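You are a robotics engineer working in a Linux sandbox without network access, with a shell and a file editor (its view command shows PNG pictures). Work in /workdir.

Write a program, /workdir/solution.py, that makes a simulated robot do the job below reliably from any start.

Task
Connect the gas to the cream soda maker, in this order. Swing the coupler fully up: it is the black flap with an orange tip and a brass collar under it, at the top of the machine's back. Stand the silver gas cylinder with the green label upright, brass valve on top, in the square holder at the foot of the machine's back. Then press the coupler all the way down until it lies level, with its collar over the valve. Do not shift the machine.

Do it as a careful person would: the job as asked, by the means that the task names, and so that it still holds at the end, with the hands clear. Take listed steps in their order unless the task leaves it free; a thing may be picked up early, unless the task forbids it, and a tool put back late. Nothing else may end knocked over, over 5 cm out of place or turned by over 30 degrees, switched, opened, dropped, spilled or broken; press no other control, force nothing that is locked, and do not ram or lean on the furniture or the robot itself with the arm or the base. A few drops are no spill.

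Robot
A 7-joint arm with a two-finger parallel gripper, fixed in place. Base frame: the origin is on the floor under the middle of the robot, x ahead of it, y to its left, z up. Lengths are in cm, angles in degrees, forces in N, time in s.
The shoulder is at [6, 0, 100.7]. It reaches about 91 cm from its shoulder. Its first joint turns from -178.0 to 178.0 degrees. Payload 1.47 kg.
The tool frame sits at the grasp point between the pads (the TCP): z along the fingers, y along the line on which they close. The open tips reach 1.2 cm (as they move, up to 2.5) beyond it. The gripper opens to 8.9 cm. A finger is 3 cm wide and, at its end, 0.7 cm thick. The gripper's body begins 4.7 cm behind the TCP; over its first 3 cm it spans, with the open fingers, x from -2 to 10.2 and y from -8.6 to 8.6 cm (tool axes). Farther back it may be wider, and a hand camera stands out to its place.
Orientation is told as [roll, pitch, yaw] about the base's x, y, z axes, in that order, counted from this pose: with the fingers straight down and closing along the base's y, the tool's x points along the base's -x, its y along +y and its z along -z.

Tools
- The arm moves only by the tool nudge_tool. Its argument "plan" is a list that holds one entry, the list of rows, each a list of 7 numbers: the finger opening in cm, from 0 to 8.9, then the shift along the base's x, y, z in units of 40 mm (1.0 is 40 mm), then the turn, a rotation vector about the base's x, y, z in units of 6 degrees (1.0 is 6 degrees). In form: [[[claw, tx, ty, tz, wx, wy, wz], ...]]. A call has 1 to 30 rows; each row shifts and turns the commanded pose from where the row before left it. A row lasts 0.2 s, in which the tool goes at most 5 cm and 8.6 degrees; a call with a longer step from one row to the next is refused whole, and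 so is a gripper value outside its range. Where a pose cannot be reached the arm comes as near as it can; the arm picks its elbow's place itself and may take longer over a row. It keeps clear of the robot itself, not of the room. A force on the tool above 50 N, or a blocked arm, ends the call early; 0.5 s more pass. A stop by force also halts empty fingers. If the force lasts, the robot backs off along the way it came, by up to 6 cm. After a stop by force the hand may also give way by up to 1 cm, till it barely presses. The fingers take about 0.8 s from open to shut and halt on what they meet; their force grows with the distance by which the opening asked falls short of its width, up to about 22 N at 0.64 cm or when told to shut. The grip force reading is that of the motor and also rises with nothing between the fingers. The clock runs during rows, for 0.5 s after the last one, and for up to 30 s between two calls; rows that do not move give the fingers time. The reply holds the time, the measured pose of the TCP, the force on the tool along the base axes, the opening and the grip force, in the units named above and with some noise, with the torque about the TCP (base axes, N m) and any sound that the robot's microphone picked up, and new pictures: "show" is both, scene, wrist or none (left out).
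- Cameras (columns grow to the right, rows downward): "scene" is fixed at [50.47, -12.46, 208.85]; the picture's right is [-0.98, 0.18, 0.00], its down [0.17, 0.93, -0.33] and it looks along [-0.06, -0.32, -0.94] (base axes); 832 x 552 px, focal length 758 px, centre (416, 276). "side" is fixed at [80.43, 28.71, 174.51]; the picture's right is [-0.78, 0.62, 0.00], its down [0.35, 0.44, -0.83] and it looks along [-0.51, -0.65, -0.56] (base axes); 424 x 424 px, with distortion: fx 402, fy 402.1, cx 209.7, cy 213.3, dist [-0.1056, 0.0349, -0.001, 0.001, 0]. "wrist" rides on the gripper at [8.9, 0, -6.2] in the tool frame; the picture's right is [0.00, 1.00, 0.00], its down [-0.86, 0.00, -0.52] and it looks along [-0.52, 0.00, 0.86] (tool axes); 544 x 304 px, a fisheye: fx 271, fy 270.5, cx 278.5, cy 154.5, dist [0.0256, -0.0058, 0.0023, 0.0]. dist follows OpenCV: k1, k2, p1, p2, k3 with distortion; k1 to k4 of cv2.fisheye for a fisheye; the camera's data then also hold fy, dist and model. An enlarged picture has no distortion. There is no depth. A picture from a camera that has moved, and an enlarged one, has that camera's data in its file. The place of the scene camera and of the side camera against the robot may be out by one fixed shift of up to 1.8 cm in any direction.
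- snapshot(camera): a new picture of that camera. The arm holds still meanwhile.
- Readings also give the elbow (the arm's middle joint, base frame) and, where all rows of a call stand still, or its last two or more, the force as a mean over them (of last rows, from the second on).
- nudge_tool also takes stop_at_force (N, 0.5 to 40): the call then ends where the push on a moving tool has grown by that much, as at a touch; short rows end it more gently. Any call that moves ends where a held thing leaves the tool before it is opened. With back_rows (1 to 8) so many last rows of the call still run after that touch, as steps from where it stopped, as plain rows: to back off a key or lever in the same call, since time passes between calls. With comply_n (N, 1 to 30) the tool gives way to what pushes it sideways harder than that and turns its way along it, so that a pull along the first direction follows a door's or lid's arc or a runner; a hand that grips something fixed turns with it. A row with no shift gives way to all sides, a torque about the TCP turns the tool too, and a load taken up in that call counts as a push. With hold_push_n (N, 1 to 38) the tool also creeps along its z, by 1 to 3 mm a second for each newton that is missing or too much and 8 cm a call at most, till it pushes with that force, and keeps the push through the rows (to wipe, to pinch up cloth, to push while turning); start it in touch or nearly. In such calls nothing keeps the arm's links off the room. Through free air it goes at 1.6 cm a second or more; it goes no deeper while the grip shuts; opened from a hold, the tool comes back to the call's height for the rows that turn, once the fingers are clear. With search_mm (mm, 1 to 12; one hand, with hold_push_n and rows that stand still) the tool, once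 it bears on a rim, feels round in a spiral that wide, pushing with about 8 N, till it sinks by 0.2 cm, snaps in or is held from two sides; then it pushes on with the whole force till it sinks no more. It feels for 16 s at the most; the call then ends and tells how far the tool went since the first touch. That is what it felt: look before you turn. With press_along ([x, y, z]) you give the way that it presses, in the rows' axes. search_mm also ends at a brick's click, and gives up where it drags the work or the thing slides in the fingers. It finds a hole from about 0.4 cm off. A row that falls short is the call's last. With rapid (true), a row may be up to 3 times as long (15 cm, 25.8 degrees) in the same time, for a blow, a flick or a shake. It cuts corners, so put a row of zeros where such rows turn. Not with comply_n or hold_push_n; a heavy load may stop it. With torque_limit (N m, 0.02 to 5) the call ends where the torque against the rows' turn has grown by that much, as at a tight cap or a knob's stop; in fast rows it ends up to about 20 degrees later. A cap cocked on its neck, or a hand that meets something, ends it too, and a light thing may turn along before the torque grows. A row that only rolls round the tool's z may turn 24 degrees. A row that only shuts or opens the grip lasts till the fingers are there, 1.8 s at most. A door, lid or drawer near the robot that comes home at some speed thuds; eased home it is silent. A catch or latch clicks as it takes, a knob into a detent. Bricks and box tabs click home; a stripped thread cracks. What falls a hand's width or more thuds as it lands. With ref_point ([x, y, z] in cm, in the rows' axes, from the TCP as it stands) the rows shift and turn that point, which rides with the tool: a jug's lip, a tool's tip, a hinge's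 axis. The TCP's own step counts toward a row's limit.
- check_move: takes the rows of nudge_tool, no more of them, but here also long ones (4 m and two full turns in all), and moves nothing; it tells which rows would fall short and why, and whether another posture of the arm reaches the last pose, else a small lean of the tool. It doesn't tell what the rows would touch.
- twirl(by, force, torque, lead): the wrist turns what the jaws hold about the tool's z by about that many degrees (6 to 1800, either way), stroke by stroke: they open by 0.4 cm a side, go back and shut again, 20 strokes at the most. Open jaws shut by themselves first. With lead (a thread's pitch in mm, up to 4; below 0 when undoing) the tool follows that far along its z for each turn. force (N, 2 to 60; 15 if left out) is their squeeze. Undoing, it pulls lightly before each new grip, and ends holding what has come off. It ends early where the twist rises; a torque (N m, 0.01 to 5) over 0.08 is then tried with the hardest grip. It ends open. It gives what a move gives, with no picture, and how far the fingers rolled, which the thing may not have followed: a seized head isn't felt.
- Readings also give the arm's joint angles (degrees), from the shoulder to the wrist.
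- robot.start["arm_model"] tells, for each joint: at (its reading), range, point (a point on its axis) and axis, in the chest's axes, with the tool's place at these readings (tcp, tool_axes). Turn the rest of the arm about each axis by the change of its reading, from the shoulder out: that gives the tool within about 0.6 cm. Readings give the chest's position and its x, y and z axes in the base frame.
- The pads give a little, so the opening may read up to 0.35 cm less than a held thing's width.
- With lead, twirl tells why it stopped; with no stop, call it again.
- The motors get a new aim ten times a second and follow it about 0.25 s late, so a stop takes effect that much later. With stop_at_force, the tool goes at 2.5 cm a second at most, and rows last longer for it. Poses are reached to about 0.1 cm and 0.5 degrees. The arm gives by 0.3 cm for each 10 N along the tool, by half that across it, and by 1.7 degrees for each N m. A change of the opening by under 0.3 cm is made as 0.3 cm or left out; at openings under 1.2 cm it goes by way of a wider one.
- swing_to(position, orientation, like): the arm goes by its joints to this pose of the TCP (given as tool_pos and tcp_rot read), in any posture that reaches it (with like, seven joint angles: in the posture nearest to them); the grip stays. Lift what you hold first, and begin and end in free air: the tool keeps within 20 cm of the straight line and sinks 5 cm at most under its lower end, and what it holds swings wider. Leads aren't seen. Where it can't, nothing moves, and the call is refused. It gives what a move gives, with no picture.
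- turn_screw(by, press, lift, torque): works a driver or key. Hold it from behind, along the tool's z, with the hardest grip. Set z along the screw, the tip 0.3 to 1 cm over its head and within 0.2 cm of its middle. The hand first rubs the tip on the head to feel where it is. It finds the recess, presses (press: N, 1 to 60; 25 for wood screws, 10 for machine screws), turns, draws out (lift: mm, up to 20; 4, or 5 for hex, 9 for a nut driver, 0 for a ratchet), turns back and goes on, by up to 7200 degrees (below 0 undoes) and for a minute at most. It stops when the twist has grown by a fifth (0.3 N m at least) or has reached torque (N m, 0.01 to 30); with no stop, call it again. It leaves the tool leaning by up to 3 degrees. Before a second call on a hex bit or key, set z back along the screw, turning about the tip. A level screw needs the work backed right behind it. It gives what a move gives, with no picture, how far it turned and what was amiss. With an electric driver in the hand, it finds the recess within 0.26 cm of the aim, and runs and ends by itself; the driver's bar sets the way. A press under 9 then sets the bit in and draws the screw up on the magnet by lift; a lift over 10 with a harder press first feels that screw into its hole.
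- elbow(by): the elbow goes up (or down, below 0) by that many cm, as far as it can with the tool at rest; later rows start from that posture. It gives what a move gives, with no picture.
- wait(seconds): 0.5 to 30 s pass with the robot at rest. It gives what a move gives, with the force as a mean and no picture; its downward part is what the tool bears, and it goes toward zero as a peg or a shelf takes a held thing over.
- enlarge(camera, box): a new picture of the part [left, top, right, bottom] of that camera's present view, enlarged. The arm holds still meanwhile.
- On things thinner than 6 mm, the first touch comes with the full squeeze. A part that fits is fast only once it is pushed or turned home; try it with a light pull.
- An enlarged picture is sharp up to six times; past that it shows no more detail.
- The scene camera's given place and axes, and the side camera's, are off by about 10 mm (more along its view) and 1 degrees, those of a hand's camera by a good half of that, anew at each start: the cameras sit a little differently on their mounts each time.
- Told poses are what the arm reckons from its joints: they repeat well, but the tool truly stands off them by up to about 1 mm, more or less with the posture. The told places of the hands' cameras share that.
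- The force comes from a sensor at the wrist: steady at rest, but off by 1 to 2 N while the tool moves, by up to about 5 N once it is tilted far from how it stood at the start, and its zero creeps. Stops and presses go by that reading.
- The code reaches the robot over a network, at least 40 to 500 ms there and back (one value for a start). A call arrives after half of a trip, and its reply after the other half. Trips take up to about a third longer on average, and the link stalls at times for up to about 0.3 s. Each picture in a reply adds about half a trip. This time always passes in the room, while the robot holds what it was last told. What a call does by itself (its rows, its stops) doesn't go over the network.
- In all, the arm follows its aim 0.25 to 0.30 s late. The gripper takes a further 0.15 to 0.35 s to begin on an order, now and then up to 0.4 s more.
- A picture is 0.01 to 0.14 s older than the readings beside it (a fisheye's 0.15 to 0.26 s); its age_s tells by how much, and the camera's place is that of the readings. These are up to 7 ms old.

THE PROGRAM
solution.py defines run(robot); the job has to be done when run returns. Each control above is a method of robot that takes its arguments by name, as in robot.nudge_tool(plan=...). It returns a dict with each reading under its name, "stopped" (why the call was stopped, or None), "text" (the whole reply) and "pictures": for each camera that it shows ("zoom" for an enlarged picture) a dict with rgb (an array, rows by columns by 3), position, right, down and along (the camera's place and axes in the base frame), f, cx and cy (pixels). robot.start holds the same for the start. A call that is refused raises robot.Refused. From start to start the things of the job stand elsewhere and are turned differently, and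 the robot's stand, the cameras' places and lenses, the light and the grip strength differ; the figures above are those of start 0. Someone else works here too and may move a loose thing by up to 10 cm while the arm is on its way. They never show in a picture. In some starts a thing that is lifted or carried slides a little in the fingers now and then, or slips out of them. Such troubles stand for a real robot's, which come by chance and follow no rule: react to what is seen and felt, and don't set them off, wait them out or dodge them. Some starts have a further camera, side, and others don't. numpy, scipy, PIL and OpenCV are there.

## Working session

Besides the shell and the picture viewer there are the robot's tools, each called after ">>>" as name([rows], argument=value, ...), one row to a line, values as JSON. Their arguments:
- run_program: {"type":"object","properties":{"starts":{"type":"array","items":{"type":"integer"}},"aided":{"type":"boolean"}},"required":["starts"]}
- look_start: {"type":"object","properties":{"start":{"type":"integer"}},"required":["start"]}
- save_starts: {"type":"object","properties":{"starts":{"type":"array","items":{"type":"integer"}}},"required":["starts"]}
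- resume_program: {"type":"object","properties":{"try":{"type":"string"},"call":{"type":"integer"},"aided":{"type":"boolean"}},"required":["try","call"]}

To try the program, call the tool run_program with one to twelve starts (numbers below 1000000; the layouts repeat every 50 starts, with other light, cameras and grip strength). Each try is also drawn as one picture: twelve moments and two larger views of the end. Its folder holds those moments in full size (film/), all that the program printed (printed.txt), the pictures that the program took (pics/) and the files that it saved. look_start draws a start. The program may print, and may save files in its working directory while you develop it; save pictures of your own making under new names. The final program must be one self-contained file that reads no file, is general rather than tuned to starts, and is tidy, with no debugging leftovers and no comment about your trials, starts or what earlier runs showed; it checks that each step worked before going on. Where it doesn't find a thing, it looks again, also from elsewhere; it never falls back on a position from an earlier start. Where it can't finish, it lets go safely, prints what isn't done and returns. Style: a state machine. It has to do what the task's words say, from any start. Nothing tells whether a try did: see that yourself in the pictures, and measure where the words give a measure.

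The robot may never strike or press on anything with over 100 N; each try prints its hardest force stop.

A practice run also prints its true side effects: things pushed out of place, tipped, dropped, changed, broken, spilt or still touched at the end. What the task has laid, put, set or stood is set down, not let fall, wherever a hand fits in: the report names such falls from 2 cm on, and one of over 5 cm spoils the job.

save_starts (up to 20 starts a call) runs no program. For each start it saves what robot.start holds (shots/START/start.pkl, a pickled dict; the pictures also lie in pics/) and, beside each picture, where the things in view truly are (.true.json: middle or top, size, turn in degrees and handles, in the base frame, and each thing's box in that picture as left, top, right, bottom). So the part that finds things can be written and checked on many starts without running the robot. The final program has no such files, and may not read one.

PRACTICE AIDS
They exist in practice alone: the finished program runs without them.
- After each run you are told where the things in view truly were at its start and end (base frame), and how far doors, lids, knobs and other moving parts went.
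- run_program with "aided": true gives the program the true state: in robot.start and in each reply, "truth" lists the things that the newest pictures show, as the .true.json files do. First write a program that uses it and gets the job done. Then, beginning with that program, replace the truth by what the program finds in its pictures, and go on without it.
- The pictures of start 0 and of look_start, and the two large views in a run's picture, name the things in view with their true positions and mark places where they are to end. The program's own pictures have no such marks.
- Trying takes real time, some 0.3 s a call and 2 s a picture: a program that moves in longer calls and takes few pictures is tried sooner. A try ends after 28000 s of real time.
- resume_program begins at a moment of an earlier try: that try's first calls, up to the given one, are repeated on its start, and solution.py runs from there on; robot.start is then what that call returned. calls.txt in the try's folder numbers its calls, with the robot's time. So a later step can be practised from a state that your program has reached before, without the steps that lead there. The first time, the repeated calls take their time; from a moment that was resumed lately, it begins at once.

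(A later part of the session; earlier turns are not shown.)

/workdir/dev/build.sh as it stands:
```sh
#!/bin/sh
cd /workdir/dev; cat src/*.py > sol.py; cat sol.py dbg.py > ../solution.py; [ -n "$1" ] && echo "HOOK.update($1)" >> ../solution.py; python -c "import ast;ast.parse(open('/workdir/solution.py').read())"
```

>>> run_program(starts=[100,104,108,101,103,105,106,107], aided=true)

```text
start 100: the program ran to its end; ended at 193 s after 104 calls; force stops 0; side effects: none; picture: runs/027_start100/film.png
truly, at the start (base frame, cm): gas cylinder coupler middle [60.1, -37.5, 124.2], turned to -3.0 degrees (shut -3.0, open 110.0); spare gas cylinder middle [42.1, -58.7, 105.0], turned 133.0 degrees; gas cylinder bay top [60.4, -36.8, 92.0], turned -25.0 degrees
truly, at the end (base frame, cm): gas cylinder coupler middle [60.1, -37.5, 124.4], turned to -0.6 degrees (shut -3.0, open 110.0); spare gas cylinder middle [60.5, -36.2, 107.0], turned 99.0 degrees; soda maker gas button middle [55.2, -48.1, 125.4], slid to -0.0 (shut 0.0, open 0.4); soda maker clamp middle [54.9, -48.7, 117.6], slid to 0.05 (shut 0.0, open 3.8); soda maker middle [57.5, -43.1, 107.5], turned -25.0 degrees
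truly, parts that move: gas cylinder coupler turns from -3 (shut) to 110 (open) degrees: -3 at the start, -3 to 110 on the way, -0.6 at the end; soda maker gas button slides from 0 (shut) to 4 (open) mm: -0 at the start, -0 to -0 on the way, -0 at the end; soda maker clamp slides from 0 (shut) to 38 (open) mm: 0.2 at the start, 0.2 to 0.5 on the way, 0.5 at the end
Done: the gas is connected; the machine is 0.0 cm from where it was.
locate survey assess lift_coupler assess pick_up carry cross_rim set_in assess press_coupler assess finish

start 104: the program ran to its end; ended at 190 s after 105 calls; force stops 0; side effects: none; picture: runs/027_start104/film.png
truly, at the start (base frame, cm): gas cylinder coupler middle [44.6, 45.9, 124.2], turned to -3.0 degrees (shut -3.0, open 110.0); spare gas cylinder middle [40.3, 15.6, 105.0], turned 37.0 degrees; gas cylinder bay top [43.9, 46.3, 92.0], turned 65.0 degrees; soda maker gas button middle [55.2, 41.0, 125.4], slid to -0.0 (shut 0.0, open 0.4); soda maker clamp middle [55.8, 40.7, 117.7], slid to 0.02 (shut 0.0, open 3.8); soda maker middle [50.2, 43.3, 107.5], turned 65.0 degrees
truly, at the end (base frame, cm): gas cylinder coupler middle [44.6, 45.9, 124.4], turned to -0.6 degrees (shut -3.0, open 110.0); spare gas cylinder middle [43.8, 46.2, 107.0], turned 75.0 degrees; gas cylinder bay top [43.9, 46.3, 92.0], turned 65.0 degrees; soda maker gas button middle [55.2, 41.0, 125.4], slid to -0.0 (shut 0.0, open 0.4); soda maker clamp middle [55.8, 40.7, 117.6], slid to 0.05 (shut 0.0, open 3.8); soda maker middle [50.2, 43.3, 107.5], turned 65.0 degrees
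truly, parts that move: gas cylinder coupler turns from -3 (shut) to 110 (open) degrees: -3 at the start, -3 to 110 on the way, -0.6 at the end; soda maker gas button slides from 0 (shut) to 4 (open) mm: -0 at the start, -0 to -0 on the way, -0 at the end; soda maker clamp slides from 0 (shut) to 38 (open) mm: 0.2 at the start, 0.2 to 0.5 on the way, 0.5 at the end
Done: the gas is connected; the machine is 0.0 cm from where it was.
locate survey assess lift_coupler assess pick_up carry cross_rim set_in assess press_coupler assess finish

start 108: the program ran to its end; ended at 178 s after 106 calls; force stops 0; side effects: none; picture: runs/027_start108/film.png
truly, at the start (base frame, cm): gas cylinder coupler middle [64.0, -9.1, 124.2], turned to -3.0 degrees (shut -3.0, open 110.0); spare gas cylinder middle [43.6, -32.5, 105.0], turned -140.0 degrees; gas cylinder bay top [63.8, -8.3, 92.0], turned 20.0 degrees; notebook middle [41.5, 23.5, 90.6], turned -176.0 degrees; soda maker middle [66.1, -14.8, 107.5], turned 20.0 degrees; soda maker gas button middle [68.0, -20.0, 125.4], slid to -0.0 (shut 0.0, open 0.4)
truly, at the end (base frame, cm): gas cylinder coupler middle [64.0, -9.0, 124.4], turned to -0.6 degrees (shut -3.0, open 110.0); spare gas cylinder middle [63.7, -8.2, 107.0], turned -126.0 degrees; soda maker gas button middle [68.0, -20.0, 125.4], slid to -0.0 (shut 0.0, open 0.4); soda maker clamp middle [68.2, -20.6, 117.6], slid to 0.05 (shut 0.0, open 3.8); soda maker middle [66.1, -14.8, 107.5], turned 20.0 degrees
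truly, parts that move: gas cylinder coupler turns from -3 (shut) to 110 (open) degrees: -3 at the start, -3 to 110 on the way, -0.6 at the end; soda maker gas button slides from 0 (shut) to 4 (open) mm: -0 at the start, -0 to -0 on the way, -0 at the end; soda maker clamp slides from 0 (shut) to 38 (open) mm: 0.2 at the start, 0.2 to 0.5 on the way, 0.5 at the end
Done: the gas is connected; the machine is 0.0 cm from where it was.
locate survey assess lift_coupler assess pick_up carry cross_rim set_in assess press_coupler assess finish

start 101: the program ran to its end; ended at 168 s after 110 calls; force stops 0; side effects: none; picture: runs/027_start101/film.png
truly, at the start (base frame, cm): gas cylinder coupler middle [60.1, -30.5, 124.2], turned to -3.0 degrees (shut -3.0, open 110.0); spare gas cylinder middle [47.6, -54.7, 105.0], turned -166.0 degrees; gas cylinder bay top [60.4, -29.8, 92.0], turned -25.0 degrees; soda maker middle [57.5, -36.0, 107.5], turned -25.0 degrees
truly, at the end (base frame, cm): gas cylinder coupler middle [60.1, -30.4, 124.4], turned to -0.6 degrees (shut -3.0, open 110.0); spare gas cylinder middle [60.7, -29.5, 107.0], turned 151.0 degrees; gas cylinder bay top [60.4, -29.8, 92.0], turned -25.0 degrees; soda maker gas button middle [55.2, -41.0, 125.4], slid to -0.0 (shut 0.0, open 0.4); soda maker clamp middle [54.9, -41.6, 117.6], slid to 0.04 (shut 0.0, open 3.8); soda maker middle [57.5, -36.0, 107.5], turned -25.0 degrees
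truly, parts that move: gas cylinder coupler turns from -3 (shut) to 110 (open) degrees: -3 at the start, -3 to 110 on the way, -0.6 at the end; soda maker gas button slides from 0 (shut) to 4 (open) mm: -0 at the start, -0 to -0 on the way, -0 at the end; soda maker clamp slides from 0 (shut) to 38 (open) mm: 0.2 at the start, 0.2 to 0.4 on the way, 0.4 at the end
Done: the gas is connected; the machine is 0.0 cm from where it was.
locate survey assess lift_coupler assess pick_up carry cross_rim set_in assess press_coupler assess finish

start 103: the program ran to its end; ended at 146 s after 97 calls; force stops 0; side effects: none; picture: runs/027_start103/film.png
truly, at the start (base frame, cm): gas cylinder coupler middle [64.0, 0.9, 124.2], turned to -3.0 degrees (shut -3.0, open 110.0); spare gas cylinder middle [47.0, -14.8, 105.0], turned 41.0 degrees; gas cylinder bay top [63.8, 1.7, 92.0], turned 20.0 degrees; soda maker gas button middle [68.0, -10.0, 125.4], slid to -0.0 (shut 0.0, open 0.4); soda maker clamp middle [68.2, -10.6, 117.7], slid to 0.02 (shut 0.0, open 3.8); soda maker middle [66.1, -4.8, 107.5], turned 20.0 degrees
truly, at the end (base frame, cm): gas cylinder coupler middle [64.0, 1.0, 124.4], turned to -0.6 degrees (shut -3.0, open 110.0); spare gas cylinder middle [63.8, 1.9, 107.0], turned 41.0 degrees; gas cylinder bay top [63.8, 1.7, 92.0], turned 20.0 degrees; soda maker gas button middle [68.0, -10.0, 125.4], slid to -0.0 (shut 0.0, open 0.4); soda maker clamp middle [68.2, -10.6, 117.6], slid to 0.04 (shut 0.0, open 3.8); soda maker middle [66.1, -4.8, 107.5], turned 20.0 degrees
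truly, parts that move: gas cylinder coupler turns from -3 (shut) to 110 (open) degrees: -3 at the start, -3 to 110 on the way, -0.6 at the end; soda maker gas button slides from 0 (shut) to 4 (open) mm: -0 at the start, -0 to -0 on the way, -0 at the end; soda maker clamp slides from 0 (shut) to 38 (open) mm: 0.2 at the start, 0.2 to 0.4 on the way, 0.4 at the end
Done: the gas is connected; the machine is 0.0 cm from where it was.
locate survey assess lift_coupler assess pick_up carry cross_rim set_in assess press_coupler assess finish

start 105: the program ran to its end; ended at 210 s after 140 calls; force stops 0; side effects: none; picture: runs/027_start105/film.png
truly, at the start (base frame, cm): gas cylinder coupler middle [51.7, 45.9, 124.2], turned to -3.0 degrees (shut -3.0, open 110.0); spare gas cylinder middle [66.5, 10.0, 105.0], turned -153.0 degrees; gas cylinder bay top [51.0, 46.3, 92.0], turned 65.0 degrees
truly, at the end (base frame, cm): gas cylinder coupler middle [51.6, 46.0, 124.4], turned to -0.6 degrees (shut -3.0, open 110.0); spare gas cylinder middle [50.8, 46.2, 107.0], turned -126.0 degrees; soda maker gas button middle [62.2, 41.0, 125.4], slid to -0.0 (shut 0.0, open 0.4); soda maker clamp middle [62.8, 40.7, 117.6], slid to 0.05 (shut 0.0, open 3.8); soda maker middle [57.2, 43.3, 107.5], turned 65.0 degrees
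truly, parts that move: gas cylinder coupler turns from -3 (shut) to 110 (open) degrees: -3 at the start, -3 to 110 on the way, -0.6 at the end; soda maker gas button slides from 0 (shut) to 4 (open) mm: -0 at the start, -0 to -0 on the way, -0 at the end; soda maker clamp slides from 0 (shut) to 38 (open) mm: 0.2 at the start, 0.2 to 0.5 on the way, 0.5 at the end
Setback in PICK_UP: the cylinder did not come up with the hand
Done: the gas is connected; the machine is 0.0 cm from where it was.
locate survey assess lift_coupler assess look_around assess pick_up recover assess pick_up carry cross_rim set_in assess press_coupler assess finish

start 106: the program ran to its end; ended at 208 s after 108 calls; force stops 0; side effects: none; picture: runs/027_start106/film.png
truly, at the start (base frame, cm): gas cylinder coupler middle [69.0, 0.9, 124.2], turned to -3.0 degrees (shut -3.0, open 110.0); spare gas cylinder middle [44.9, -30.9, 105.0], turned 30.0 degrees; gas cylinder bay top [68.8, 1.7, 92.0], turned 20.0 degrees; soda maker gas button middle [73.0, -10.0, 125.4], slid to -0.0 (shut 0.0, open 0.4); soda maker middle [71.1, -4.8, 107.5], turned 20.0 degrees; soda maker clamp middle [73.2, -10.6, 117.7], slid to 0.02 (shut 0.0, open 3.8)
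truly, at the end (base frame, cm): gas cylinder coupler middle [69.0, 1.0, 124.4], turned to -0.6 degrees (shut -3.0, open 110.0); spare gas cylinder middle [68.6, 1.8, 107.0], turned 59.0 degrees; gas cylinder bay top [68.8, 1.7, 92.0], turned 20.0 degrees; soda maker gas button middle [73.0, -10.0, 125.4], slid to -0.0 (shut 0.0, open 0.4); soda maker clamp middle [73.2, -10.6, 117.6], slid to 0.05 (shut 0.0, open 3.8); soda maker middle [71.1, -4.8, 107.5], turned 20.0 degrees
truly, parts that move: gas cylinder coupler turns from -3 (shut) to 110 (open) degrees: -3 at the start, -3 to 110 on the way, -0.6 at the end; soda maker gas button slides from 0 (shut) to 4 (open) mm: -0 at the start, -0 to -0 on the way, -0 at the end; soda maker clamp slides from 0 (shut) to 38 (open) mm: 0.2 at the start, 0.2 to 0.5 on the way, 0.5 at the end
Done: the gas is connected; the machine is 0.0 cm from where it was.
locate survey assess lift_coupler assess pick_up carry cross_rim set_in assess press_coupler assess finish

start 107: the program ran to its end; ended at 192 s after 124 calls; force stops 0; side effects: none; picture: runs/027_start107/film.png
truly, at the start (base frame, cm): gas cylinder coupler middle [45.9, -51.7, 124.2], turned to -3.0 degrees (shut -3.0, open 110.0); spare gas cylinder middle [6.9, -60.7, 105.0], turned 44.0 degrees; gas cylinder bay top [46.3, -51.0, 92.0], turned -25.0 degrees; notebook middle [53.0, -12.7, 90.6], turned 139.0 degrees
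truly, at the end (base frame, cm): gas cylinder coupler middle [46.0, -51.6, 124.4], turned to -0.6 degrees (shut -3.0, open 110.0); spare gas cylinder middle [46.2, -51.1, 107.0], turned 65.0 degrees; soda maker gas button middle [41.0, -62.2, 125.4], slid to -0.0 (shut 0.0, open 0.4); soda maker clamp middle [40.7, -62.9, 117.6], slid to 0.05 (shut 0.0, open 3.8); soda maker middle [43.3, -57.2, 107.5], turned -25.0 degrees
truly, parts that move: gas cylinder coupler turns from -3 (shut) to 110 (open) degrees: -3 at the start, -3 to 110 on the way, -0.6 at the end; soda maker gas button slides from 0 (shut) to 4 (open) mm: -0 at the start, -0 to -0 on the way, -0 at the end; soda maker clamp slides from 0 (shut) to 38 (open) mm: 0.2 at the start, 0.2 to 0.5 on the way, 0.5 at the end; baking chest top drawer slides from 0 (shut) to 406 (open) mm: 0 at the start, 0 to 0 on the way, 0 at the end
Setback in CARRY: the hand no longer bears its load
Done: the gas is connected; the machine is 0.0 cm from where it was.
locate survey assess lift_coupler assess pick_up carry recover assess pick_up carry cross_rim set_in assess press_coupler assess finish
```

```bash
cd /workdir/dev && python dig.py 027; cd ../runs; grep -v '^      fit' 027_start105/full.txt | awk '/== lift_coupler/{f=1} f' | cut -c1-190 | grep -v swing | head -75
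```

```text
027_start100 gap 6.9 off>10: [] ref 0 body 0.85 cpl 0.75 cal 0.79 [-3.1, 110.2, 110.7, -0.5] ev 0.59 slide [(1.1, 0.75), (1.1, 0.83), (1.8, 0.82)] side 
027_start101 gap 2.0 off>10: [11] ref 0 body 0.91 cpl 0.79 cal 0.86 [-2.9, 110.5, 110.5, -0.5] ev 0.6 slide [(-0.0, 0.81), (-0.0, 0.81), (-0.0, 0.81)] side 
027_start103 gap 2.7 off>10: [11] ref 0 body 0.89 cpl 0.80 cal 0.75 [-3.1, 110.4, 110.2, -0.6] ev 0.6 slide [(-0.2, 0.68), (-0.2, 0.74), (-0.2, 0.74)] side 
027_start104 gap 4.5 off>10: [] ref 0 body 0.89 cpl 0.78 cal 0.87 [-3.1, 110.1, 109.9, -0.5] ev 0.61 slide [(-0.2, 0.74), (-0.2, 0.81), (-0.2, 0.81)] side 
027_start105 gap 6.6 off>10: [] ref 0 body 0.85 cpl 0.69 cal 0.81 [-3.2, 110.0, 109.9, 110.1, 110.0, -1.2] ev 0.55 slide [(3.4, 0.8), (2.4, 0.72), (2.4, 0.69), (2.4, 0.75)] side 
027_start106 gap 1.6 off>10: [] ref 0 body 0.86 cpl 0.76 cal 0.88 [-3.0, 110.0, 109.8, -0.2] ev 0.61 slide [(-0.3, 0.81), (-0.2, 0.81), (-0.2, 0.81)] side 
027_start107 gap 4.4 off>10: [] ref 0 body 0.90 cpl 0.75 cal 0.82 [-3.3, 110.4, 110.3, 110.4, -0.1] ev 0.59 slide [(0.5, 0.5), (-0.1, 0.75), (-0.1, 0.72), (-0.1, 0.8)] side 
027_start108 gap 4.1 off>10: [] ref 0 body 0.86 cpl 0.74 cal 0.87 [-3.1, 110.2, 109.7, -0.7] ev 0.62 slide [(-0.2, 0.81), (-0.2, 0.81), (0.2, 0.86)] side 
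== lift_coupler
   #26 nudge t=28.1 [-12.36   5.34  34.  ] [ 97 -40 -38 142  30 -14 -51] gap 10.8 F [-0.7  0.4  1.7] T [-0.32  0.08 -0.08] w 0.0 rows 1  
   #28 pic 12 scene true cyl [-26.14 -29.44  14.79] tilt 0 in hand [-20.58  34.47  -7.95]
   #29 pic 13 wrist true cyl [-26.14 -29.44  14.79] tilt 0 in hand [-20.58  34.47  -7.95]
   #30 pic 14 side true cyl [-26.14 -29.44  14.79] tilt 0 in hand [-20.58  34.47  -7.95]
   #31 nudge t=35.3 [-1.9   3.86 32.48] [133 -30 -69 125  23 -20 -49] gap 11.2 F [-0.7 -0.2  2.1] T [-0.36  0.12 -0.04] w 0.0 rows 13  
   #32 nudge t=41.9 [-1.83 -2.72 46.67] [125 -19 -71  99  26   8 -45] gap 12.0 F [-0.7  0.3  1.6] T [-0.3   0.09 -0.04] w 0.0 rows 30  
   #33 nudge t=44.5 [-1.88 -8.18 47.08] [136 -23 -84  92  25  13 -48] gap 11.6 F [-0.7  0.3  1.8] T [-0.33  0.1  -0.07] w 0.0 rows 10  
   #34 nudge t=46.4 [-1.79 -8.78 47.02] [137 -23 -85  91  24  14 -48] gap 11.5 F [-0.6  0.5  2.2] T [-0.31  0.08 -0.06] w 0.0 rows 5 stopped in row 5: the force on the tool changed by as muc
   #35 nudge t=47.5 [-1.94 -7.51 47.11] [134 -23 -82  92  25  13 -48] gap 11.6 F [-0.5 -0.6  1.4] T [-0.27  0.09  0.  ] w 0.0 rows 2  
   #36 nudge t=50.0 [-13.79  -6.81  51.81] [ 95 -31 -48 103  18  22 -41] gap 11.4 F [-1.1  0.6  1.9] T [-0.34  0.09 -0.15] w 0.0 rows 9  
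   -> State.ASSESS machine [50.76 46.09 90.21 65.17 -3.22] cyl (array([66.3 ,  9.92, 90.21]), array([-26.3 , -29.29,   0.  ]), array([0., 0., 1.])) cpu 0.7
== assess
   #37 pic 15 scene true cyl [-26.14 -29.44  14.79] tilt 0 in hand [-38.24  23.18  -5.98]
   #38 pic 16 wrist true cyl [-26.14 -29.44  14.79] tilt 0 in hand [-38.24  23.18  -5.98]
   #39 pic 17 side true cyl [-26.14 -29.44  14.79] tilt 0 in hand [-38.24  23.18  -5.98]
        evidence scene+wrist+side [-1.26  0.07  2.  ]  0.06
        evidence scene+wrist+side [-26.29 -29.27   0.  ]  0.41
        evidence scene+wrist+side [ 14.55 -14.84   0.  ]  0.08
        evidence scene+wrist+side [-54.99  14.17   0.  ]  0.14
        evidence scene+wrist+side [-45.19  39.85   0.  ]  0.18
        evidence scene+wrist+side [ -6.02 -10.11   3.  ] lies 0.04
        evidence scene+wrist+side [-0.03  6.22  3.  ] lies 0.05
        evidence scene+wrist+side [-6.16  3.92  3.  ] lies 0.11
        evidence scene+wrist+side [-6.5   3.37  3.  ] lies 0.11
   -> State.LOOK_AROUND machine [ 50.76  46.09  90.21  65.17 110.05] cyl None cpu 5.0
== look_around
   -> State.ASSESS machine [ 50.76  46.09  90.21  65.17 110.05] cyl None cpu 0.1
== assess
   #44 pic 18 scene true cyl [-26.14 -29.44  14.79] tilt 0 in hand [-25.13  32.63  21.27]
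   #45 pic 19 wrist true cyl [-26.14 -29.44  14.79] tilt 0 in hand [-25.13  32.63  21.27]
   #46 pic 20 side true cyl [-26.14 -29.44  14.79] tilt 0 in hand [-25.13  32.63  21.27]
        evidence scene+wrist+side [-0.13  0.63  2.  ]  0.11
        evidence scene+wrist+side [-26.3 -29.3   0. ]  0.51
        evidence scene+wrist+side [-12.52   2.45   0.  ]  0.13
        evidence scene+wrist+side [-42.03   6.26   0.  ]  0.12
        evidence scene+wrist+side [ 15.33 -10.57   0.  ]  0.11
        evidence scene+wrist+side [ -2.62 -17.76   3.  ] lies 0.05
        evidence scene+wrist+side [-61.59  11.59   3.  ] lies 0.11
        evidence scene+wrist+side [-45.79 -15.07   3.  ] lies 0.06
        evidence scene+wrist+side [-47.02 -14.48   3.  ] lies 0.06
   -> State.PICK_UP machine [ 50.76  46.09  90.21  65.17 109.94] cyl (array([66.3 ,  9.92, 90.21]), array([-26.3, -29.3,   0. ]), array([0., 0., 1.])) cpu 5.3
== pick_up
   #47 nudge t=67.4 [-34.84   5.63  43.8 ] [ 75 -42 -28  93   2  95 -44] gap 10.7 F [0.1 0.  0.3] T [-0.03  0.01  0.01] w 8.88 rows 1  
   #53 pic 21 wrist true cyl [-26.14 -29.44  14.79] tilt 0 in hand [-21.29  -0.19  18.21]
        evidence wrist [-26.16 -29.25   0.  ]  0.55
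   #54 nudge t=82.5 [-29.56 -19.74  30.58] [  0 -27   8 132 -86  11  93] gap 6.6 F [0.4 0.3 2.5] T [-0.15  0.32 -0.02] w 8.88 rows 10  
   #55 pic 22 wrist true cyl [-26.14 -29.44  14.79] tilt 0 in hand [-12.61   0.05  14.  ]
        evidence wrist [-26.08 -29.31   0.  ]  0.62
   #56 nudge t=85.0 [-28.79 -21.55  23.07] [   2  -20    9  133 -116   16  124] gap 8.7 F [0.3 0.3 2.5] T [-0.15  0.33 -0.01] w 8.88 rows 8  
   #57 pic 23 wrist true cyl [-26.14 -29.44  14.79] tilt 0 in hand [-5.86  0.18 10.17]
        evidence wrist [-26.14 -29.22   0.  ]  0.64
   #58 nudge t=87.0 [-27.56 -25.07  19.6 ] [   4  -10    7  128 -127   19  134] gap 12.0 F [0.3 0.2 2.6] T [-0.14  0.33  0.  ] w 8.88 rows 6  
   #59 pic 24 wrist true cyl [-26.14 -29.44  14.79] tilt 0 in hand [-3.47  0.16  5.67]
        evidence wrist [-26.15 -29.28   0.  ]  0.66
   #60 nudge t=88.8 [-26.34 -28.85  17.02] [   5   -2    6  122 -134   22  140] gap 12.5 F [0.1 0.3 2.4] T [-0.14  0.31 -0.01] w 8.88 rows 5  
   #61 nudge t=90.8 [-26.28 -28.81  17.02] [   5   -2    6  122 -134   22  140] gap 12.5 F [-0.5  0.1  2.6] T [-0.15  0.22  0.01] w 5.96 rows 1  
   #62 nudge t=92.2 [-26.34 -28.86  20.47] [   4   -4    6  120 -127   18  133] gap 12.5 F [ 0.3 -0.5  2.2] T [-0.11  0.26 -0.02] w 5.91 rows 4  
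Setback in PICK_UP: the cylinder did not come up with the hand
== recover
   #63 wait t=93.3 [-26.31 -28.86  20.47] [   4   -4    6  120 -127   18  132] gap 12.5 F [ 0.2 -0.5  2.2] T [-0.12  0.27 -0.01] w 5.91   
   #64 pic 25 wrist true cyl [-26.1  -29.53  14.79] tilt 0 in hand [-5.31  0.02  2.14]
   #65 nudge t=94.9 [-26.34 -28.86  20.46] [   4   -4    6  120 -128   18  133] gap 12.5 F [ 0.3 -0.1  2.2] T [-0.09  0.12  0.  ] w 5.91 rows 11 stopped in row 3: the force on the tool chang
   #66 nudge t=96.3 [-26.26 -28.84  20.46] [   4   -4    6  120 -127   17  132] gap 12.5 F [0.4 0.1 2.5] T [-0.14  0.33  0.01] w 7.68 rows 1  
   #67 nudge t=99.1 [-28.63 -22.39  32.24] [  2 -22   6 126 -83  12  89] gap 8.4 F [0.1 0.3 2.6] T [-0.15  0.34 -0.01] w 7.68 rows 11  
   -> State.ASSESS machine [ 50.76  46.09  90.21  65.17 109.94] cyl (array([66.62,  9.99, 90.33]), array([-26.1 , -29.55,   0.11]), array([-0.01,  0.  ,  1.  ])) cpu 0.4
== assess
   #68 pic 26 scene true cyl [-26.1  -29.53  14.79] tilt 0 in hand [-14.85   0.08  11.88]
   #69 pic 27 wrist true cyl [-26.1  -29.53  14.79] tilt 0 in hand [-14.85   0.08  11.88]
   #70 pic 28 side true cyl [-26.1  -29.53  14.79] tilt 0 in hand [-14.85   0.08  11.88]
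        evidence scene+wrist+side [-1.18 -0.79  2.  ]  0.05
        evidence scene+wrist+side [-26.22 -29.32   0.  ]  0.46
        evidence scene+wrist+side [-28.46 -23.75   0.  ]  0.09
        evidence scene+wrist+side [-41.06  51.2    0.  ]  0.3
        evidence scene+wrist+side [-15.73   2.52   0.  ]  0.1
```

```bash
cd /workdir/runs; grep -v '^      fit' 027_start107/full.txt | awk '/== carry/{f=1} f' | cut -c1-190 | head -32; echo; grep -v '^      fit' 027_start100/full.txt | awk '/== cross_rim/{f=1} f' | cut -c1-190 | head -32
```

```text
== carry
   #58 swing t=88.5 [-29.93 -22.79  20.56] [  8  35 -94 118 -56  32 104] gap 10.4 F [ -0.2   0.3 -10.7] T [ 0.   -0.1   0.05] w 5.97 off-like 2   
   #59 swing t=89.6 [-28.43 -20.35  20.52] [ 14  35 -96 119 -54  35 104] gap 10.4 F [  0.   -0.1 -10.7] T [ 0.01 -0.1  -0.01] w 5.97 off-like 2   
   #60 swing t=90.7 [-26.8  -17.89  20.49] [ 19  35 -96 119 -54  40 104] gap 10.5 F [ -0.1   0.2 -10.7] T [-0.01 -0.09  0.04] w 5.97 off-like 2   
   #61 swing t=91.5 [-25.27 -15.5   20.52] [ 23  35 -96 119 -51  43 104] gap 10.4 F [ -0.8  -0.4 -10.9] T [ 0.01 -0.06  0.  ] w 5.97 off-like 3   
   #62 swing t=93.2 [-23.84 -13.1   20.51] [ 27  35 -96 119 -51  47 104] gap 10.5 F [ -0.1   0.3 -10.6] T [ 0.02 -0.1   0.03] w 5.97 off-like 2   
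   #63 swing t=94.2 [-22.21 -10.65  20.47] [ 30  35 -95 118 -49  51 104] gap 10.4 F [ -0.1   0.1 -10.8] T [-0.01 -0.08  0.02] w 5.97 off-like 1   
   #64 swing t=95.2 [-20.6   -8.2   20.44] [ 32  35 -93 117 -48  55 104] gap 10.4 F [  0.2  -0.1 -11. ] T [ 0.02 -0.1  -0.01] w 5.97 off-like 1   
   #65 swing t=96.3 [-19.04  -5.76  20.52] [ 34  35 -91 115 -46  59 104] gap 10.3 F [ -0.2   0.1 -10.8] T [ 0.01 -0.1   0.04] w 5.97 off-like 1   
   #66 swing t=98.1 [-17.51  -3.34  20.5 ] [  45   34 -100  122  -51   51  105] gap 10.6 F [ -0.3  -0.2 -10.6] T [ 0.01 -0.1   0.  ] w 5.97 off-like 0   
   #67 swing t=99.1 [-16.05  -0.89  20.52] [  55   36 -108  128  -54   42  104] gap 10.6 F [ -0.6  -0.4 -10.2] T [ 0.09 -0.12 -0.02] w 5.97 off-like 1   
   #68 swing t=100.1 [-14.59   1.55  20.89] [  61   40 -115  133  -55   30  102] gap 10.2 F [-2.1  0.2  3.2] T [0.12 0.06 0.02] w 6.0 off-like 4   
Setback in CARRY: the hand no longer bears its load
== recover
   #69 wait t=101.1 [-14.52   1.6   20.89] [  61   40 -114  133  -55   30  102] gap 10.2 F [-1.8 -0.2  3.1] T [0.11 0.08 0.01] w 6.0   
   #70 pic 22 wrist true cyl [-14.78   1.18  14.99] tilt 5 in hand [-5.61  0.29  1.86]
   #71 nudge t=102.6 [-14.63   1.56  20.89] [  61   40 -115  133  -54   30  101] gap 10.2 F [-2.3  0.  -4.7] T [0.18 0.19 0.02] w 5.97 rows 17 stopped in row 2: the force on the tool changed
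   #72 nudge t=104.8 [-14.61   1.5   20.92] [  61   40 -115  133  -54   30  101] gap 10.3 F [-0.6 -0.1 -0.2] T [ 0.01 -0.11  0.03] w 7.65 rows 1  
   #73 nudge t=107.8 [-15.69   8.2   32.71] [  80   41 -128  124  -42   46   82] gap 10.4 F [-0.6 -0.2  0. ] T [ 0.04 -0.11  0.02] w 7.65 rows 12  
   -> State.ASSESS machine [ 46.22 -50.97  90.21 -24.79 110.42] cyl (array([ 33.33, -43.74,  94.1 ]), array([-14.74,   1.16,   3.89]), array([ 0.01, -0.  ,  1.  ])) cpu 0.4
== assess
   #74 pic 23 scene true cyl [-15.04   0.07  14.79] tilt 0 in hand [-15.14   0.78  12.56]
   #75 pic 24 wrist true cyl [-15.04   0.07  14.79] tilt 0 in hand [-15.14   0.78  12.56]
   #76 pic 25 side true cyl [-15.04   0.07  14.79] tilt 0 in hand [-15.14   0.78  12.56]
        evidence scene+wrist+side [ 1.66 -0.25  2.  ]  0.07
        evidence scene+wrist+side [-14.91   0.13   0.  ]  0.6
        evidence scene+wrist+side [  1.99 -29.5    0.  ]  0.15
        evidence scene+wrist+side [  7.5  -20.49   0.  ]  0.06
        evidence scene+wrist+side [  6.25 -16.39   0.  ]  0.1
        evidence scene+wrist+side [ -1.9  -18.06   3.  ] lies 0.13
        evidence scene+wrist+side [-48.2   -9.41   3.  ] lies 0.13
        evidence scene+wrist+side [  2.39 -20.07   3.  ] lies 0.05

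== cross_rim
   #73 pic 26 wrist true cyl [-14.63   1.38  28.84] tilt 2 in hand [-2.98  0.04  1.03]
   #74 nudge t=128.0 [-9.67  1.69 33.21] [ 64  28 -93  99 -48  62  90] gap 11.1 F [-1.   1.1 -8.1] T [-0.21 -0.02  0.18] w 5.96 rows 5  
   #75 nudge t=133.5 [-0.15  0.54 33.22] [ 30  40 -72  75 -35  61  81] gap 9.3 F [ -0.9   1.  -10.1] T [ 0.01 -0.04  0.14] w 5.91 rows 23  
   -> State.SET_IN machine [ 60.51 -36.78  89.96 -24.75 110.19] cyl None cpu 0.4
== set_in
   #76 nudge t=139.7 [-0.12  0.53 20.89] [ 34  45 -72  90 -38  52  95] gap 8.5 F [-1.   0.6 -8.3] T [-0.13  0.01  0.11] w 5.91 rows 30 stopped in row 27: the force on the tool changed by as 
   #77 nudge t=141.1 [-0.13  0.57 20.89] [ 34  45 -72  90 -38  52  95] gap 8.5 F [-0.9  1.2 -7.2] T [-0.04 -0.02  0.12] w 5.91 rows 12 stopped in row 2: the force on the tool changed by as m
   #78 pic 27 wrist true cyl [-0.08  0.38 17.04] tilt 1 in hand [-3.67  0.    1.17]
   #79 nudge t=144.4 [-0.19  0.57 20.78] [ 34  45 -72  91 -38  52  95] gap 8.5 F [-1.   0.9  0. ] T [-0.01 -0.03  0.15] w 7.67 rows 1  
   #80 nudge t=147.6 [-2.27  7.08 32.61] [ 39  40 -73  77 -36  67  84] gap 9.3 F [-1.   0.9 -0.3] T [-0.07 -0.04  0.16] w 7.67 rows 11  
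   -> State.ASSESS machine [ 60.51 -36.78  89.96 -24.75 110.19] cyl (array([ 60.54, -36.67,  92.08]), array([-0.02,  0.12,  2.12]), array([0., 0., 1.])) cpu 0.4
== assess
   #81 pic 28 scene true cyl [-0.25  0.52 17.04] tilt 0 in hand [-13.28   0.08  10.63]
   #82 pic 29 wrist true cyl [-0.25  0.52 17.04] tilt 0 in hand [-13.28   0.08  10.63]
   #83 pic 30 side true cyl [-0.25  0.52 17.04] tilt 0 in hand [-13.28   0.08  10.63]
        evidence scene+wrist+side [-0.19  0.59  2.  ]  0.62
   -> State.PRESS_COUPLER machine [ 60.51 -36.78  89.96 -24.75 110.67] cyl (array([ 60.59, -36.16,  91.96]), array([-0.19,  0.59,  2.  ]), array([0., 0., 1.])) cpu 0.7
== press_coupler
   #84 nudge t=151.7 [-2.29  7.06 32.57] [ 39  40 -74  77 -36  67  84] gap 9.3 F [-1.2  0.7 -0.5] T [-0.08 -0.03  0.17] w 0.0 rows 1  
   #85 swing t=153.7 [-7.4   5.96 39.96] [ 40  29 -70  71 -40  80  84] gap 10.6 F [-1.   1.4 -0.1] T [-0.07 -0.05  0.17] w 0.0 off-like 1   
   #86 swing t=155.0 [-13.83   2.76  46.06] [ 42  18 -68  65 -45  92  84] gap 11.6 F [-0.7  1.   0.2] T [-0.03 -0.05  0.11] w 0.0 off-like 2   
   #87 swing t=156.5 [-10.22  -8.82  44.5 ] [ 32  14 -72  72 -34  70  77] gap 11.9 F [-0.9  0.7  0. ] T [-0.03 -0.07  0.12] w 0.0 off-like 1   
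   #88 swing t=158.1 [-11.12 -21.2   45.48] [ 21   9 -76  78 -23  49  70] gap 12.2 F [-0.7  0.4 -0.4] T [-0.07 -0.07  0.05] w 0.0 off-like 2   
   #89 swing t=160.4 [-18.05 -34.12  48.67] [ 10   5 -80  84 -12  28  62] gap 12.3 F [-0.7  1.  -0.6] T [-0.11 -0.05  0.05] w 0.0 off-like 2   
   #90 swing t=161.9 [-15.25 -30.32  44.18] [ 14  -9 -73  94 -15  20  38] gap 12.4 F [-0.6  0.9  0. ] T [-0.02 -0.04  0.02] w 0.0 off-like 3   
   #91 swing t=164.2 [-13.19 -22.96  42.75] [ 19 -25 -66 105 -23  14  18] gap 11.6 F [-0.9  0.9 -0.4] T [-0.07 -0.09 -0.02] w 0.0 off-like 1   
   #92 swing t=165.7 [-13.8  -13.    44.81] [ 23 -42 -59 115 -33   8  -2] gap 10.2 F [-0.5  1.3 -0.6] T [-0.06 -0.08 -0.16] w 0.0 off-like 2   
   #93 pic 31 scene true cyl [-0.25  0.52 17.04] tilt 0 in hand [-25.77 -14.06  16.6 ]
   #94 pic 32 wrist true cyl [-0.25  0.52 17.04] tilt 0 in hand [-25.77 -14.06  16.6 ]
   #95 pic 33 side true cyl [-0.25  0.52 17.04] tilt 0 in hand [-25.77 -14.06  16.6 ]
   #96 nudge t=173.2 [ -1.85 -13.75  43.15] [ 58 -32 -89  96 -27   3  -5] gap 10.6 F [-0.9  1.5 -0.8] T [-0.09 -0.12 -0.16] w 0.0 rows 13  
```

```bash
cd /workdir/dev && sed -i "s/ev=re.findall(r'evidence wrist .\* (\\\\S+)\$',pk,re.M)/ev=re.findall(r'evidence wrist .* (\\\\S+)\$',pk,re.M)/" dig.py && sh build.sh "drop=True, no_side=True, seed=3" && tail -2 ../solution.py
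```

```text
        pickle.dump(dict(pics=LOG['pics'], start={k: v for k, v in robot.start.items() if k != 'pictures'}), open('log.pkl', 'wb'))
HOOK.update(drop=True, no_side=True, seed=3)
```

>>> run_program(starts=[110,111,113,114,115,116,117,118], aided=true)

```text
start 110: the program ran to its end; ended at 172 s after 111 calls; force stops 0; side effects: none; picture: runs/028_start110/film.png
truly, at the start (base frame, cm): gas cylinder coupler middle [60.1, -30.5, 124.2], turned to -3.0 degrees (shut -3.0, open 110.0); spare gas cylinder middle [33.9, -53.0, 105.0], turned -30.0 degrees; gas cylinder bay top [60.4, -29.8, 92.0], turned -25.0 degrees; soda maker middle [57.5, -36.0, 107.5], turned -25.0 degrees; soda maker gas button middle [55.2, -41.0, 125.4], slid to -0.0 (shut 0.0, open 0.4)
truly, at the end (base frame, cm): gas cylinder coupler middle [60.1, -30.4, 124.4], turned to -0.6 degrees (shut -3.0, open 110.0); spare gas cylinder middle [60.5, -29.6, 107.0], turned -20.0 degrees; soda maker gas button middle [55.2, -41.0, 125.4], slid to -0.0 (shut 0.0, open 0.4); soda maker clamp middle [54.9, -41.6, 117.6], slid to 0.05 (shut 0.0, open 3.8); soda maker middle [57.5, -36.0, 107.5], turned -25.0 degrees
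truly, parts that move: gas cylinder coupler turns from -3 (shut) to 110 (open) degrees: -3 at the start, -3 to 110 on the way, -0.6 at the end; soda maker gas button slides from 0 (shut) to 4 (open) mm: -0 at the start, -0 to -0 on the way, -0 at the end; soda maker clamp slides from 0 (shut) to 38 (open) mm: 0.2 at the start, 0.2 to 0.5 on the way, 0.5 at the end
HOOK dropped in
Setback in CARRY: test drop
Done: the gas is connected; the machine is 0.0 cm from where it was.
locate survey assess lift_coupler assess pick_up recover assess regrip set_in assess press_coupler assess finish

start 111: the program ran to its end; ended at 225 s after 124 calls; force stops 0; side effects: none; picture: runs/028_start111/film.png
truly, at the start (base frame, cm): gas cylinder coupler middle [51.7, 38.9, 124.2], turned to -3.0 degrees (shut -3.0, open 110.0); spare gas cylinder middle [58.8, 4.2, 105.0], turned -29.0 degrees; gas cylinder bay top [51.0, 39.2, 92.0], turned 65.0 degrees; soda maker gas button middle [62.2, 33.9, 125.4], slid to -0.0 (shut 0.0, open 0.4)
truly, at the end (base frame, cm): gas cylinder coupler middle [51.6, 38.9, 124.4], turned to -0.6 degrees (shut -3.0, open 110.0); spare gas cylinder middle [50.7, 39.1, 107.0], turned -24.0 degrees; soda maker gas button middle [62.2, 33.9, 125.4], slid to -0.0 (shut 0.0, open 0.4); soda maker clamp middle [62.8, 33.6, 117.6], slid to 0.06 (shut 0.0, open 3.8); soda maker middle [57.2, 36.3, 107.5], turned 65.0 degrees
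truly, parts that move: gas cylinder coupler turns from -3 (shut) to 110 (open) degrees: -3 at the start, -3 to 109.9 on the way, -0.6 at the end; soda maker gas button slides from 0 (shut) to 4 (open) mm: -0 at the start, -0 to -0 on the way, -0 at the end; soda maker clamp slides from 0 (shut) to 38 (open) mm: 0.2 at the start, 0.2 to 0.6 on the way, 0.6 at the end; baking chest top drawer slides from 0 (shut) to 406 (open) mm: 0 at the start, 0 to 0 on the way, 0 at the end
HOOK dropped rim
Setback in CARRY: test drop
Done: the gas is connected; the machine is 0.0 cm from where it was.
locate survey assess lift_coupler assess pick_up recover assess pick_up carry cross_rim set_in assess press_coupler assess finish

start 113: the program ran to its end; ended at 221 s after 130 calls; force stops 0; side effects: cylinder tipped; cylinder on the floor; cylinder was dropped, not set down; picture: runs/028_start113/film.png
truly, at the start (base frame, cm): gas cylinder coupler middle [-0.9, 59.0, 124.2], turned to -3.0 degrees (shut -3.0, open 110.0); spare gas cylinder middle [33.7, 39.6, 105.0], turned 16.0 degrees; gas cylinder bay top [-1.7, 58.8, 92.0], turned 110.0 degrees
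truly, at the end (base frame, cm): gas cylinder coupler middle [5.1, 61.4, 131.5], turned to 110.0 degrees (shut -3.0, open 110.0); spare gas cylinder middle [26.0, -24.1, 3.0], turned -15.0 degrees; gas cylinder bay top [-1.6, 58.8, 92.0], turned 111.0 degrees; soda maker gas button middle [10.0, 63.3, 125.4], slid to -0.0 (shut 0.0, open 0.4); soda maker clamp middle [10.6, 63.5, 117.6], slid to 0.04 (shut 0.0, open 3.8)
truly, parts that move: gas cylinder coupler turns from -3 (shut) to 110 (open) degrees: -3 at the start, -3 to 110 on the way, 110 at the end; soda maker gas button slides from 0 (shut) to 4 (open) mm: -0 at the start, -0 to -0 on the way, -0 at the end; soda maker clamp slides from 0 (shut) to 38 (open) mm: 0.2 at the start, 0.2 to 0.4 on the way, 0.4 at the end
HOOK dropped topple
Setback in CARRY: test drop
Setback in LOOK_AROUND: the place is out of the arm's reach
Setback in LOOK_AROUND: the place is out of the arm's reach
Setback in LOOK_AROUND: the place is out of the arm's reach
Not done: standing the cylinder in the holder; pressing the coupler home.
locate survey assess lift_coupler assess pick_up recover assess look_around recover assess look_around assess look_around assess look_around assess look_around recover assess look_around assess look_around assess look_around assess look_around recover assess look_around assess finish

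start 114: the program ran to its end; ended at 214 s after 121 calls; force stops 0; side effects: none; picture: runs/028_start114/film.png
truly, at the start (base frame, cm): gas cylinder coupler middle [69.0, 15.9, 124.2], turned to -3.0 degrees (shut -3.0, open 110.0); spare gas cylinder middle [47.0, -20.7, 105.0], turned 116.0 degrees; gas cylinder bay top [68.8, 16.7, 92.0], turned 20.0 degrees; soda maker gas button middle [73.0, 5.0, 125.4], slid to -0.0 (shut 0.0, open 0.4); soda maker clamp middle [73.2, 4.4, 117.7], slid to 0.02 (shut 0.0, open 3.8); soda maker middle [71.1, 10.2, 107.5], turned 20.0 degrees
truly, at the end (base frame, cm): gas cylinder coupler middle [69.0, 16.0, 124.4], turned to -0.6 degrees (shut -3.0, open 110.0); spare gas cylinder middle [68.6, 16.5, 107.0], turned 154.0 degrees; soda maker gas button middle [73.0, 5.0, 125.4], slid to -0.0 (shut 0.0, open 0.4); soda maker clamp middle [73.2, 4.4, 117.6], slid to 0.05 (shut 0.0, open 3.8); soda maker middle [71.1, 10.2, 107.5], turned 20.0 degrees
truly, parts that move: gas cylinder coupler turns from -3 (shut) to 110 (open) degrees: -3 at the start, -3 to 110 on the way, -0.6 at the end; soda maker gas button slides from 0 (shut) to 4 (open) mm: -0 at the start, -0 to -0 on the way, -0 at the end; soda maker clamp slides from 0 (shut) to 38 (open) mm: 0.2 at the start, 0.2 to 0.5 on the way, 0.5 at the end; baking chest top drawer slides from 0 (shut) to 406 (open) mm: 0 at the start, 0 to 0 on the way, 0 at the end
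HOOK dropped rim
Setback in CARRY: test drop
Done: the gas is connected; the machine is 0.0 cm from where it was.
locate survey assess lift_coupler assess pick_up recover assess pick_up carry cross_rim set_in assess press_coupler assess finish

start 115: the program ran to its end; ended at 284 s after 168 calls; force stops 0; side effects: none; picture: runs/028_start115/film.png
truly, at the start (base frame, cm): gas cylinder coupler middle [14.1, 69.0, 124.2], turned to -3.0 degrees (shut -3.0, open 110.0); spare gas cylinder middle [40.4, 65.7, 105.0], turned 75.0 degrees
truly, at the end (base frame, cm): gas cylinder coupler middle [14.0, 69.0, 124.4], turned to -0.6 degrees (shut -3.0, open 110.0); spare gas cylinder middle [13.1, 68.8, 107.0], turned 84.0 degrees; soda maker gas button middle [25.0, 73.0, 125.4], slid to -0.0 (shut 0.0, open 0.4); soda maker clamp middle [25.6, 73.2, 117.6], slid to 0.07 (shut 0.0, open 3.8); soda maker middle [19.8, 71.1, 107.5], turned 110.0 degrees
truly, parts that move: gas cylinder coupler turns from -3 (shut) to 110 (open) degrees: -3 at the start, -3 to 110 on the way, -0.6 at the end; soda maker gas button slides from 0 (shut) to 4 (open) mm: -0 at the start, -0 to -0 on the way, -0 at the end; soda maker clamp slides from 0 (shut) to 38 (open) mm: 0.2 at the start, 0.2 to 0.7 on the way, 0.7 at the end
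HOOK dropped rim
Setback in CARRY: test drop
Setback in SET_IN: the cylinder is not in the fingers
Done: the gas is connected; the machine is 0.0 cm from where it was.
locate survey assess lift_coupler assess look_around assess pick_up recover assess pick_up carry cross_rim set_in recover assess regrip set_in assess press_coupler assess finish

start 116: the program ran to its end; ended at 190 s after 126 calls; force stops 0; side effects: none; picture: runs/028_start116/film.png
truly, at the start (base frame, cm): gas cylinder coupler middle [9.1, 74.0, 124.2], turned to -3.0 degrees (shut -3.0, open 110.0); spare gas cylinder middle [44.4, 70.2, 105.0], turned -12.0 degrees; gas cylinder bay top [8.3, 73.8, 92.0], turned 110.0 degrees
truly, at the end (base frame, cm): gas cylinder coupler middle [9.0, 74.0, 124.5], turned to -0.5 degrees (shut -3.0, open 110.0); spare gas cylinder middle [7.5, 73.9, 107.0], turned -28.0 degrees; soda maker gas button middle [20.0, 78.0, 125.4], slid to -0.0 (shut 0.0, open 0.4); soda maker clamp middle [20.6, 78.2, 117.6], slid to 0.05 (shut 0.0, open 3.8); soda maker middle [14.8, 76.1, 107.5], turned 110.0 degrees
truly, parts that move: gas cylinder coupler turns from -3 (shut) to 110 (open) degrees: -3 at the start, -3 to 110 on the way, -0.5 at the end; soda maker gas button slides from 0 (shut) to 4 (open) mm: -0 at the start, -0 to -0 on the way, -0 at the end; soda maker clamp slides from 0 (shut) to 38 (open) mm: 0.2 at the start, 0.2 to 0.5 on the way, 0.5 at the end
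HOOK dropped rim
Setback in CARRY: test drop
Done: the gas is connected; the machine is 0.0 cm from where it was.
locate survey assess lift_coupler assess pick_up recover assess pick_up carry cross_rim set_in assess press_coupler assess finish

start 117: the program ran to its end; ended at 196 s after 118 calls; force stops 0; side effects: none; picture: runs/028_start117/film.png
truly, at the start (base frame, cm): gas cylinder coupler middle [14.1, 69.0, 124.2], turned to -3.0 degrees (shut -3.0, open 110.0); spare gas cylinder middle [43.9, 65.1, 105.0], turned -174.0 degrees; gas cylinder bay top [13.3, 68.8, 92.0], turned 110.0 degrees
truly, at the end (base frame, cm): gas cylinder coupler middle [14.0, 69.0, 124.4], turned to -0.6 degrees (shut -3.0, open 110.0); spare gas cylinder middle [13.1, 68.8, 107.0], turned -171.0 degrees; soda maker gas button middle [25.0, 73.0, 125.4], slid to -0.0 (shut 0.0, open 0.4); soda maker clamp middle [25.7, 73.2, 117.6], slid to 0.04 (shut 0.0, open 3.8); soda maker middle [19.8, 71.1, 107.5], turned 110.0 degrees
truly, parts that move: gas cylinder coupler turns from -3 (shut) to 110 (open) degrees: -3 at the start, -3 to 110 on the way, -0.6 at the end; soda maker gas button slides from 0 (shut) to 4 (open) mm: -0 at the start, -0 to -0 on the way, -0 at the end; soda maker clamp slides from 0 (shut) to 38 (open) mm: 0.2 at the start, 0.2 to 0.4 on the way, 0.4 at the end
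HOOK dropped rim
Setback in CARRY: test drop
Done: the gas is connected; the machine is 0.0 cm from where it was.
locate survey assess lift_coupler assess pick_up recover assess pick_up carry cross_rim set_in assess press_coupler assess finish

start 118: the program ran to its end; ended at 236 s after 122 calls; force stops 0; side effects: none; picture: runs/028_start118/film.png
truly, at the start (base frame, cm): gas cylinder coupler middle [45.9, -51.7, 124.2], turned to -3.0 degrees (shut -3.0, open 110.0); spare gas cylinder middle [19.0, -64.6, 105.0], turned 52.0 degrees; gas cylinder bay top [46.3, -51.0, 92.0], turned -25.0 degrees; notebook middle [53.0, -12.7, 90.6], turned 139.0 degrees
truly, at the end (base frame, cm): gas cylinder coupler middle [45.9, -51.6, 124.4], turned to -0.6 degrees (shut -3.0, open 110.0); spare gas cylinder middle [46.2, -50.9, 107.0], turned 56.0 degrees; gas cylinder bay top [46.3, -51.0, 92.0], turned -25.0 degrees; soda maker gas button middle [41.0, -62.2, 125.4], slid to -0.0 (shut 0.0, open 0.4); soda maker clamp middle [40.7, -62.8, 117.6], slid to 0.05 (shut 0.0, open 3.8); soda maker middle [43.3, -57.2, 107.5], turned -25.0 degrees
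truly, parts that move: gas cylinder coupler turns from -3 (shut) to 110 (open) degrees: -3 at the start, -3 to 110 on the way, -0.6 at the end; soda maker gas button slides from 0 (shut) to 4 (open) mm: -0 at the start, -0 to -0 on the way, -0 at the end; soda maker clamp slides from 0 (shut) to 38 (open) mm: 0.2 at the start, 0.2 to 0.5 on the way, 0.5 at the end
Setback in CARRY: the hand no longer bears its load
Done: the gas is connected; the machine is 0.0 cm from where it was.
locate survey assess lift_coupler assess look_around assess pick_up recover assess pick_up carry cross_rim set_in assess press_coupler assess finish
```

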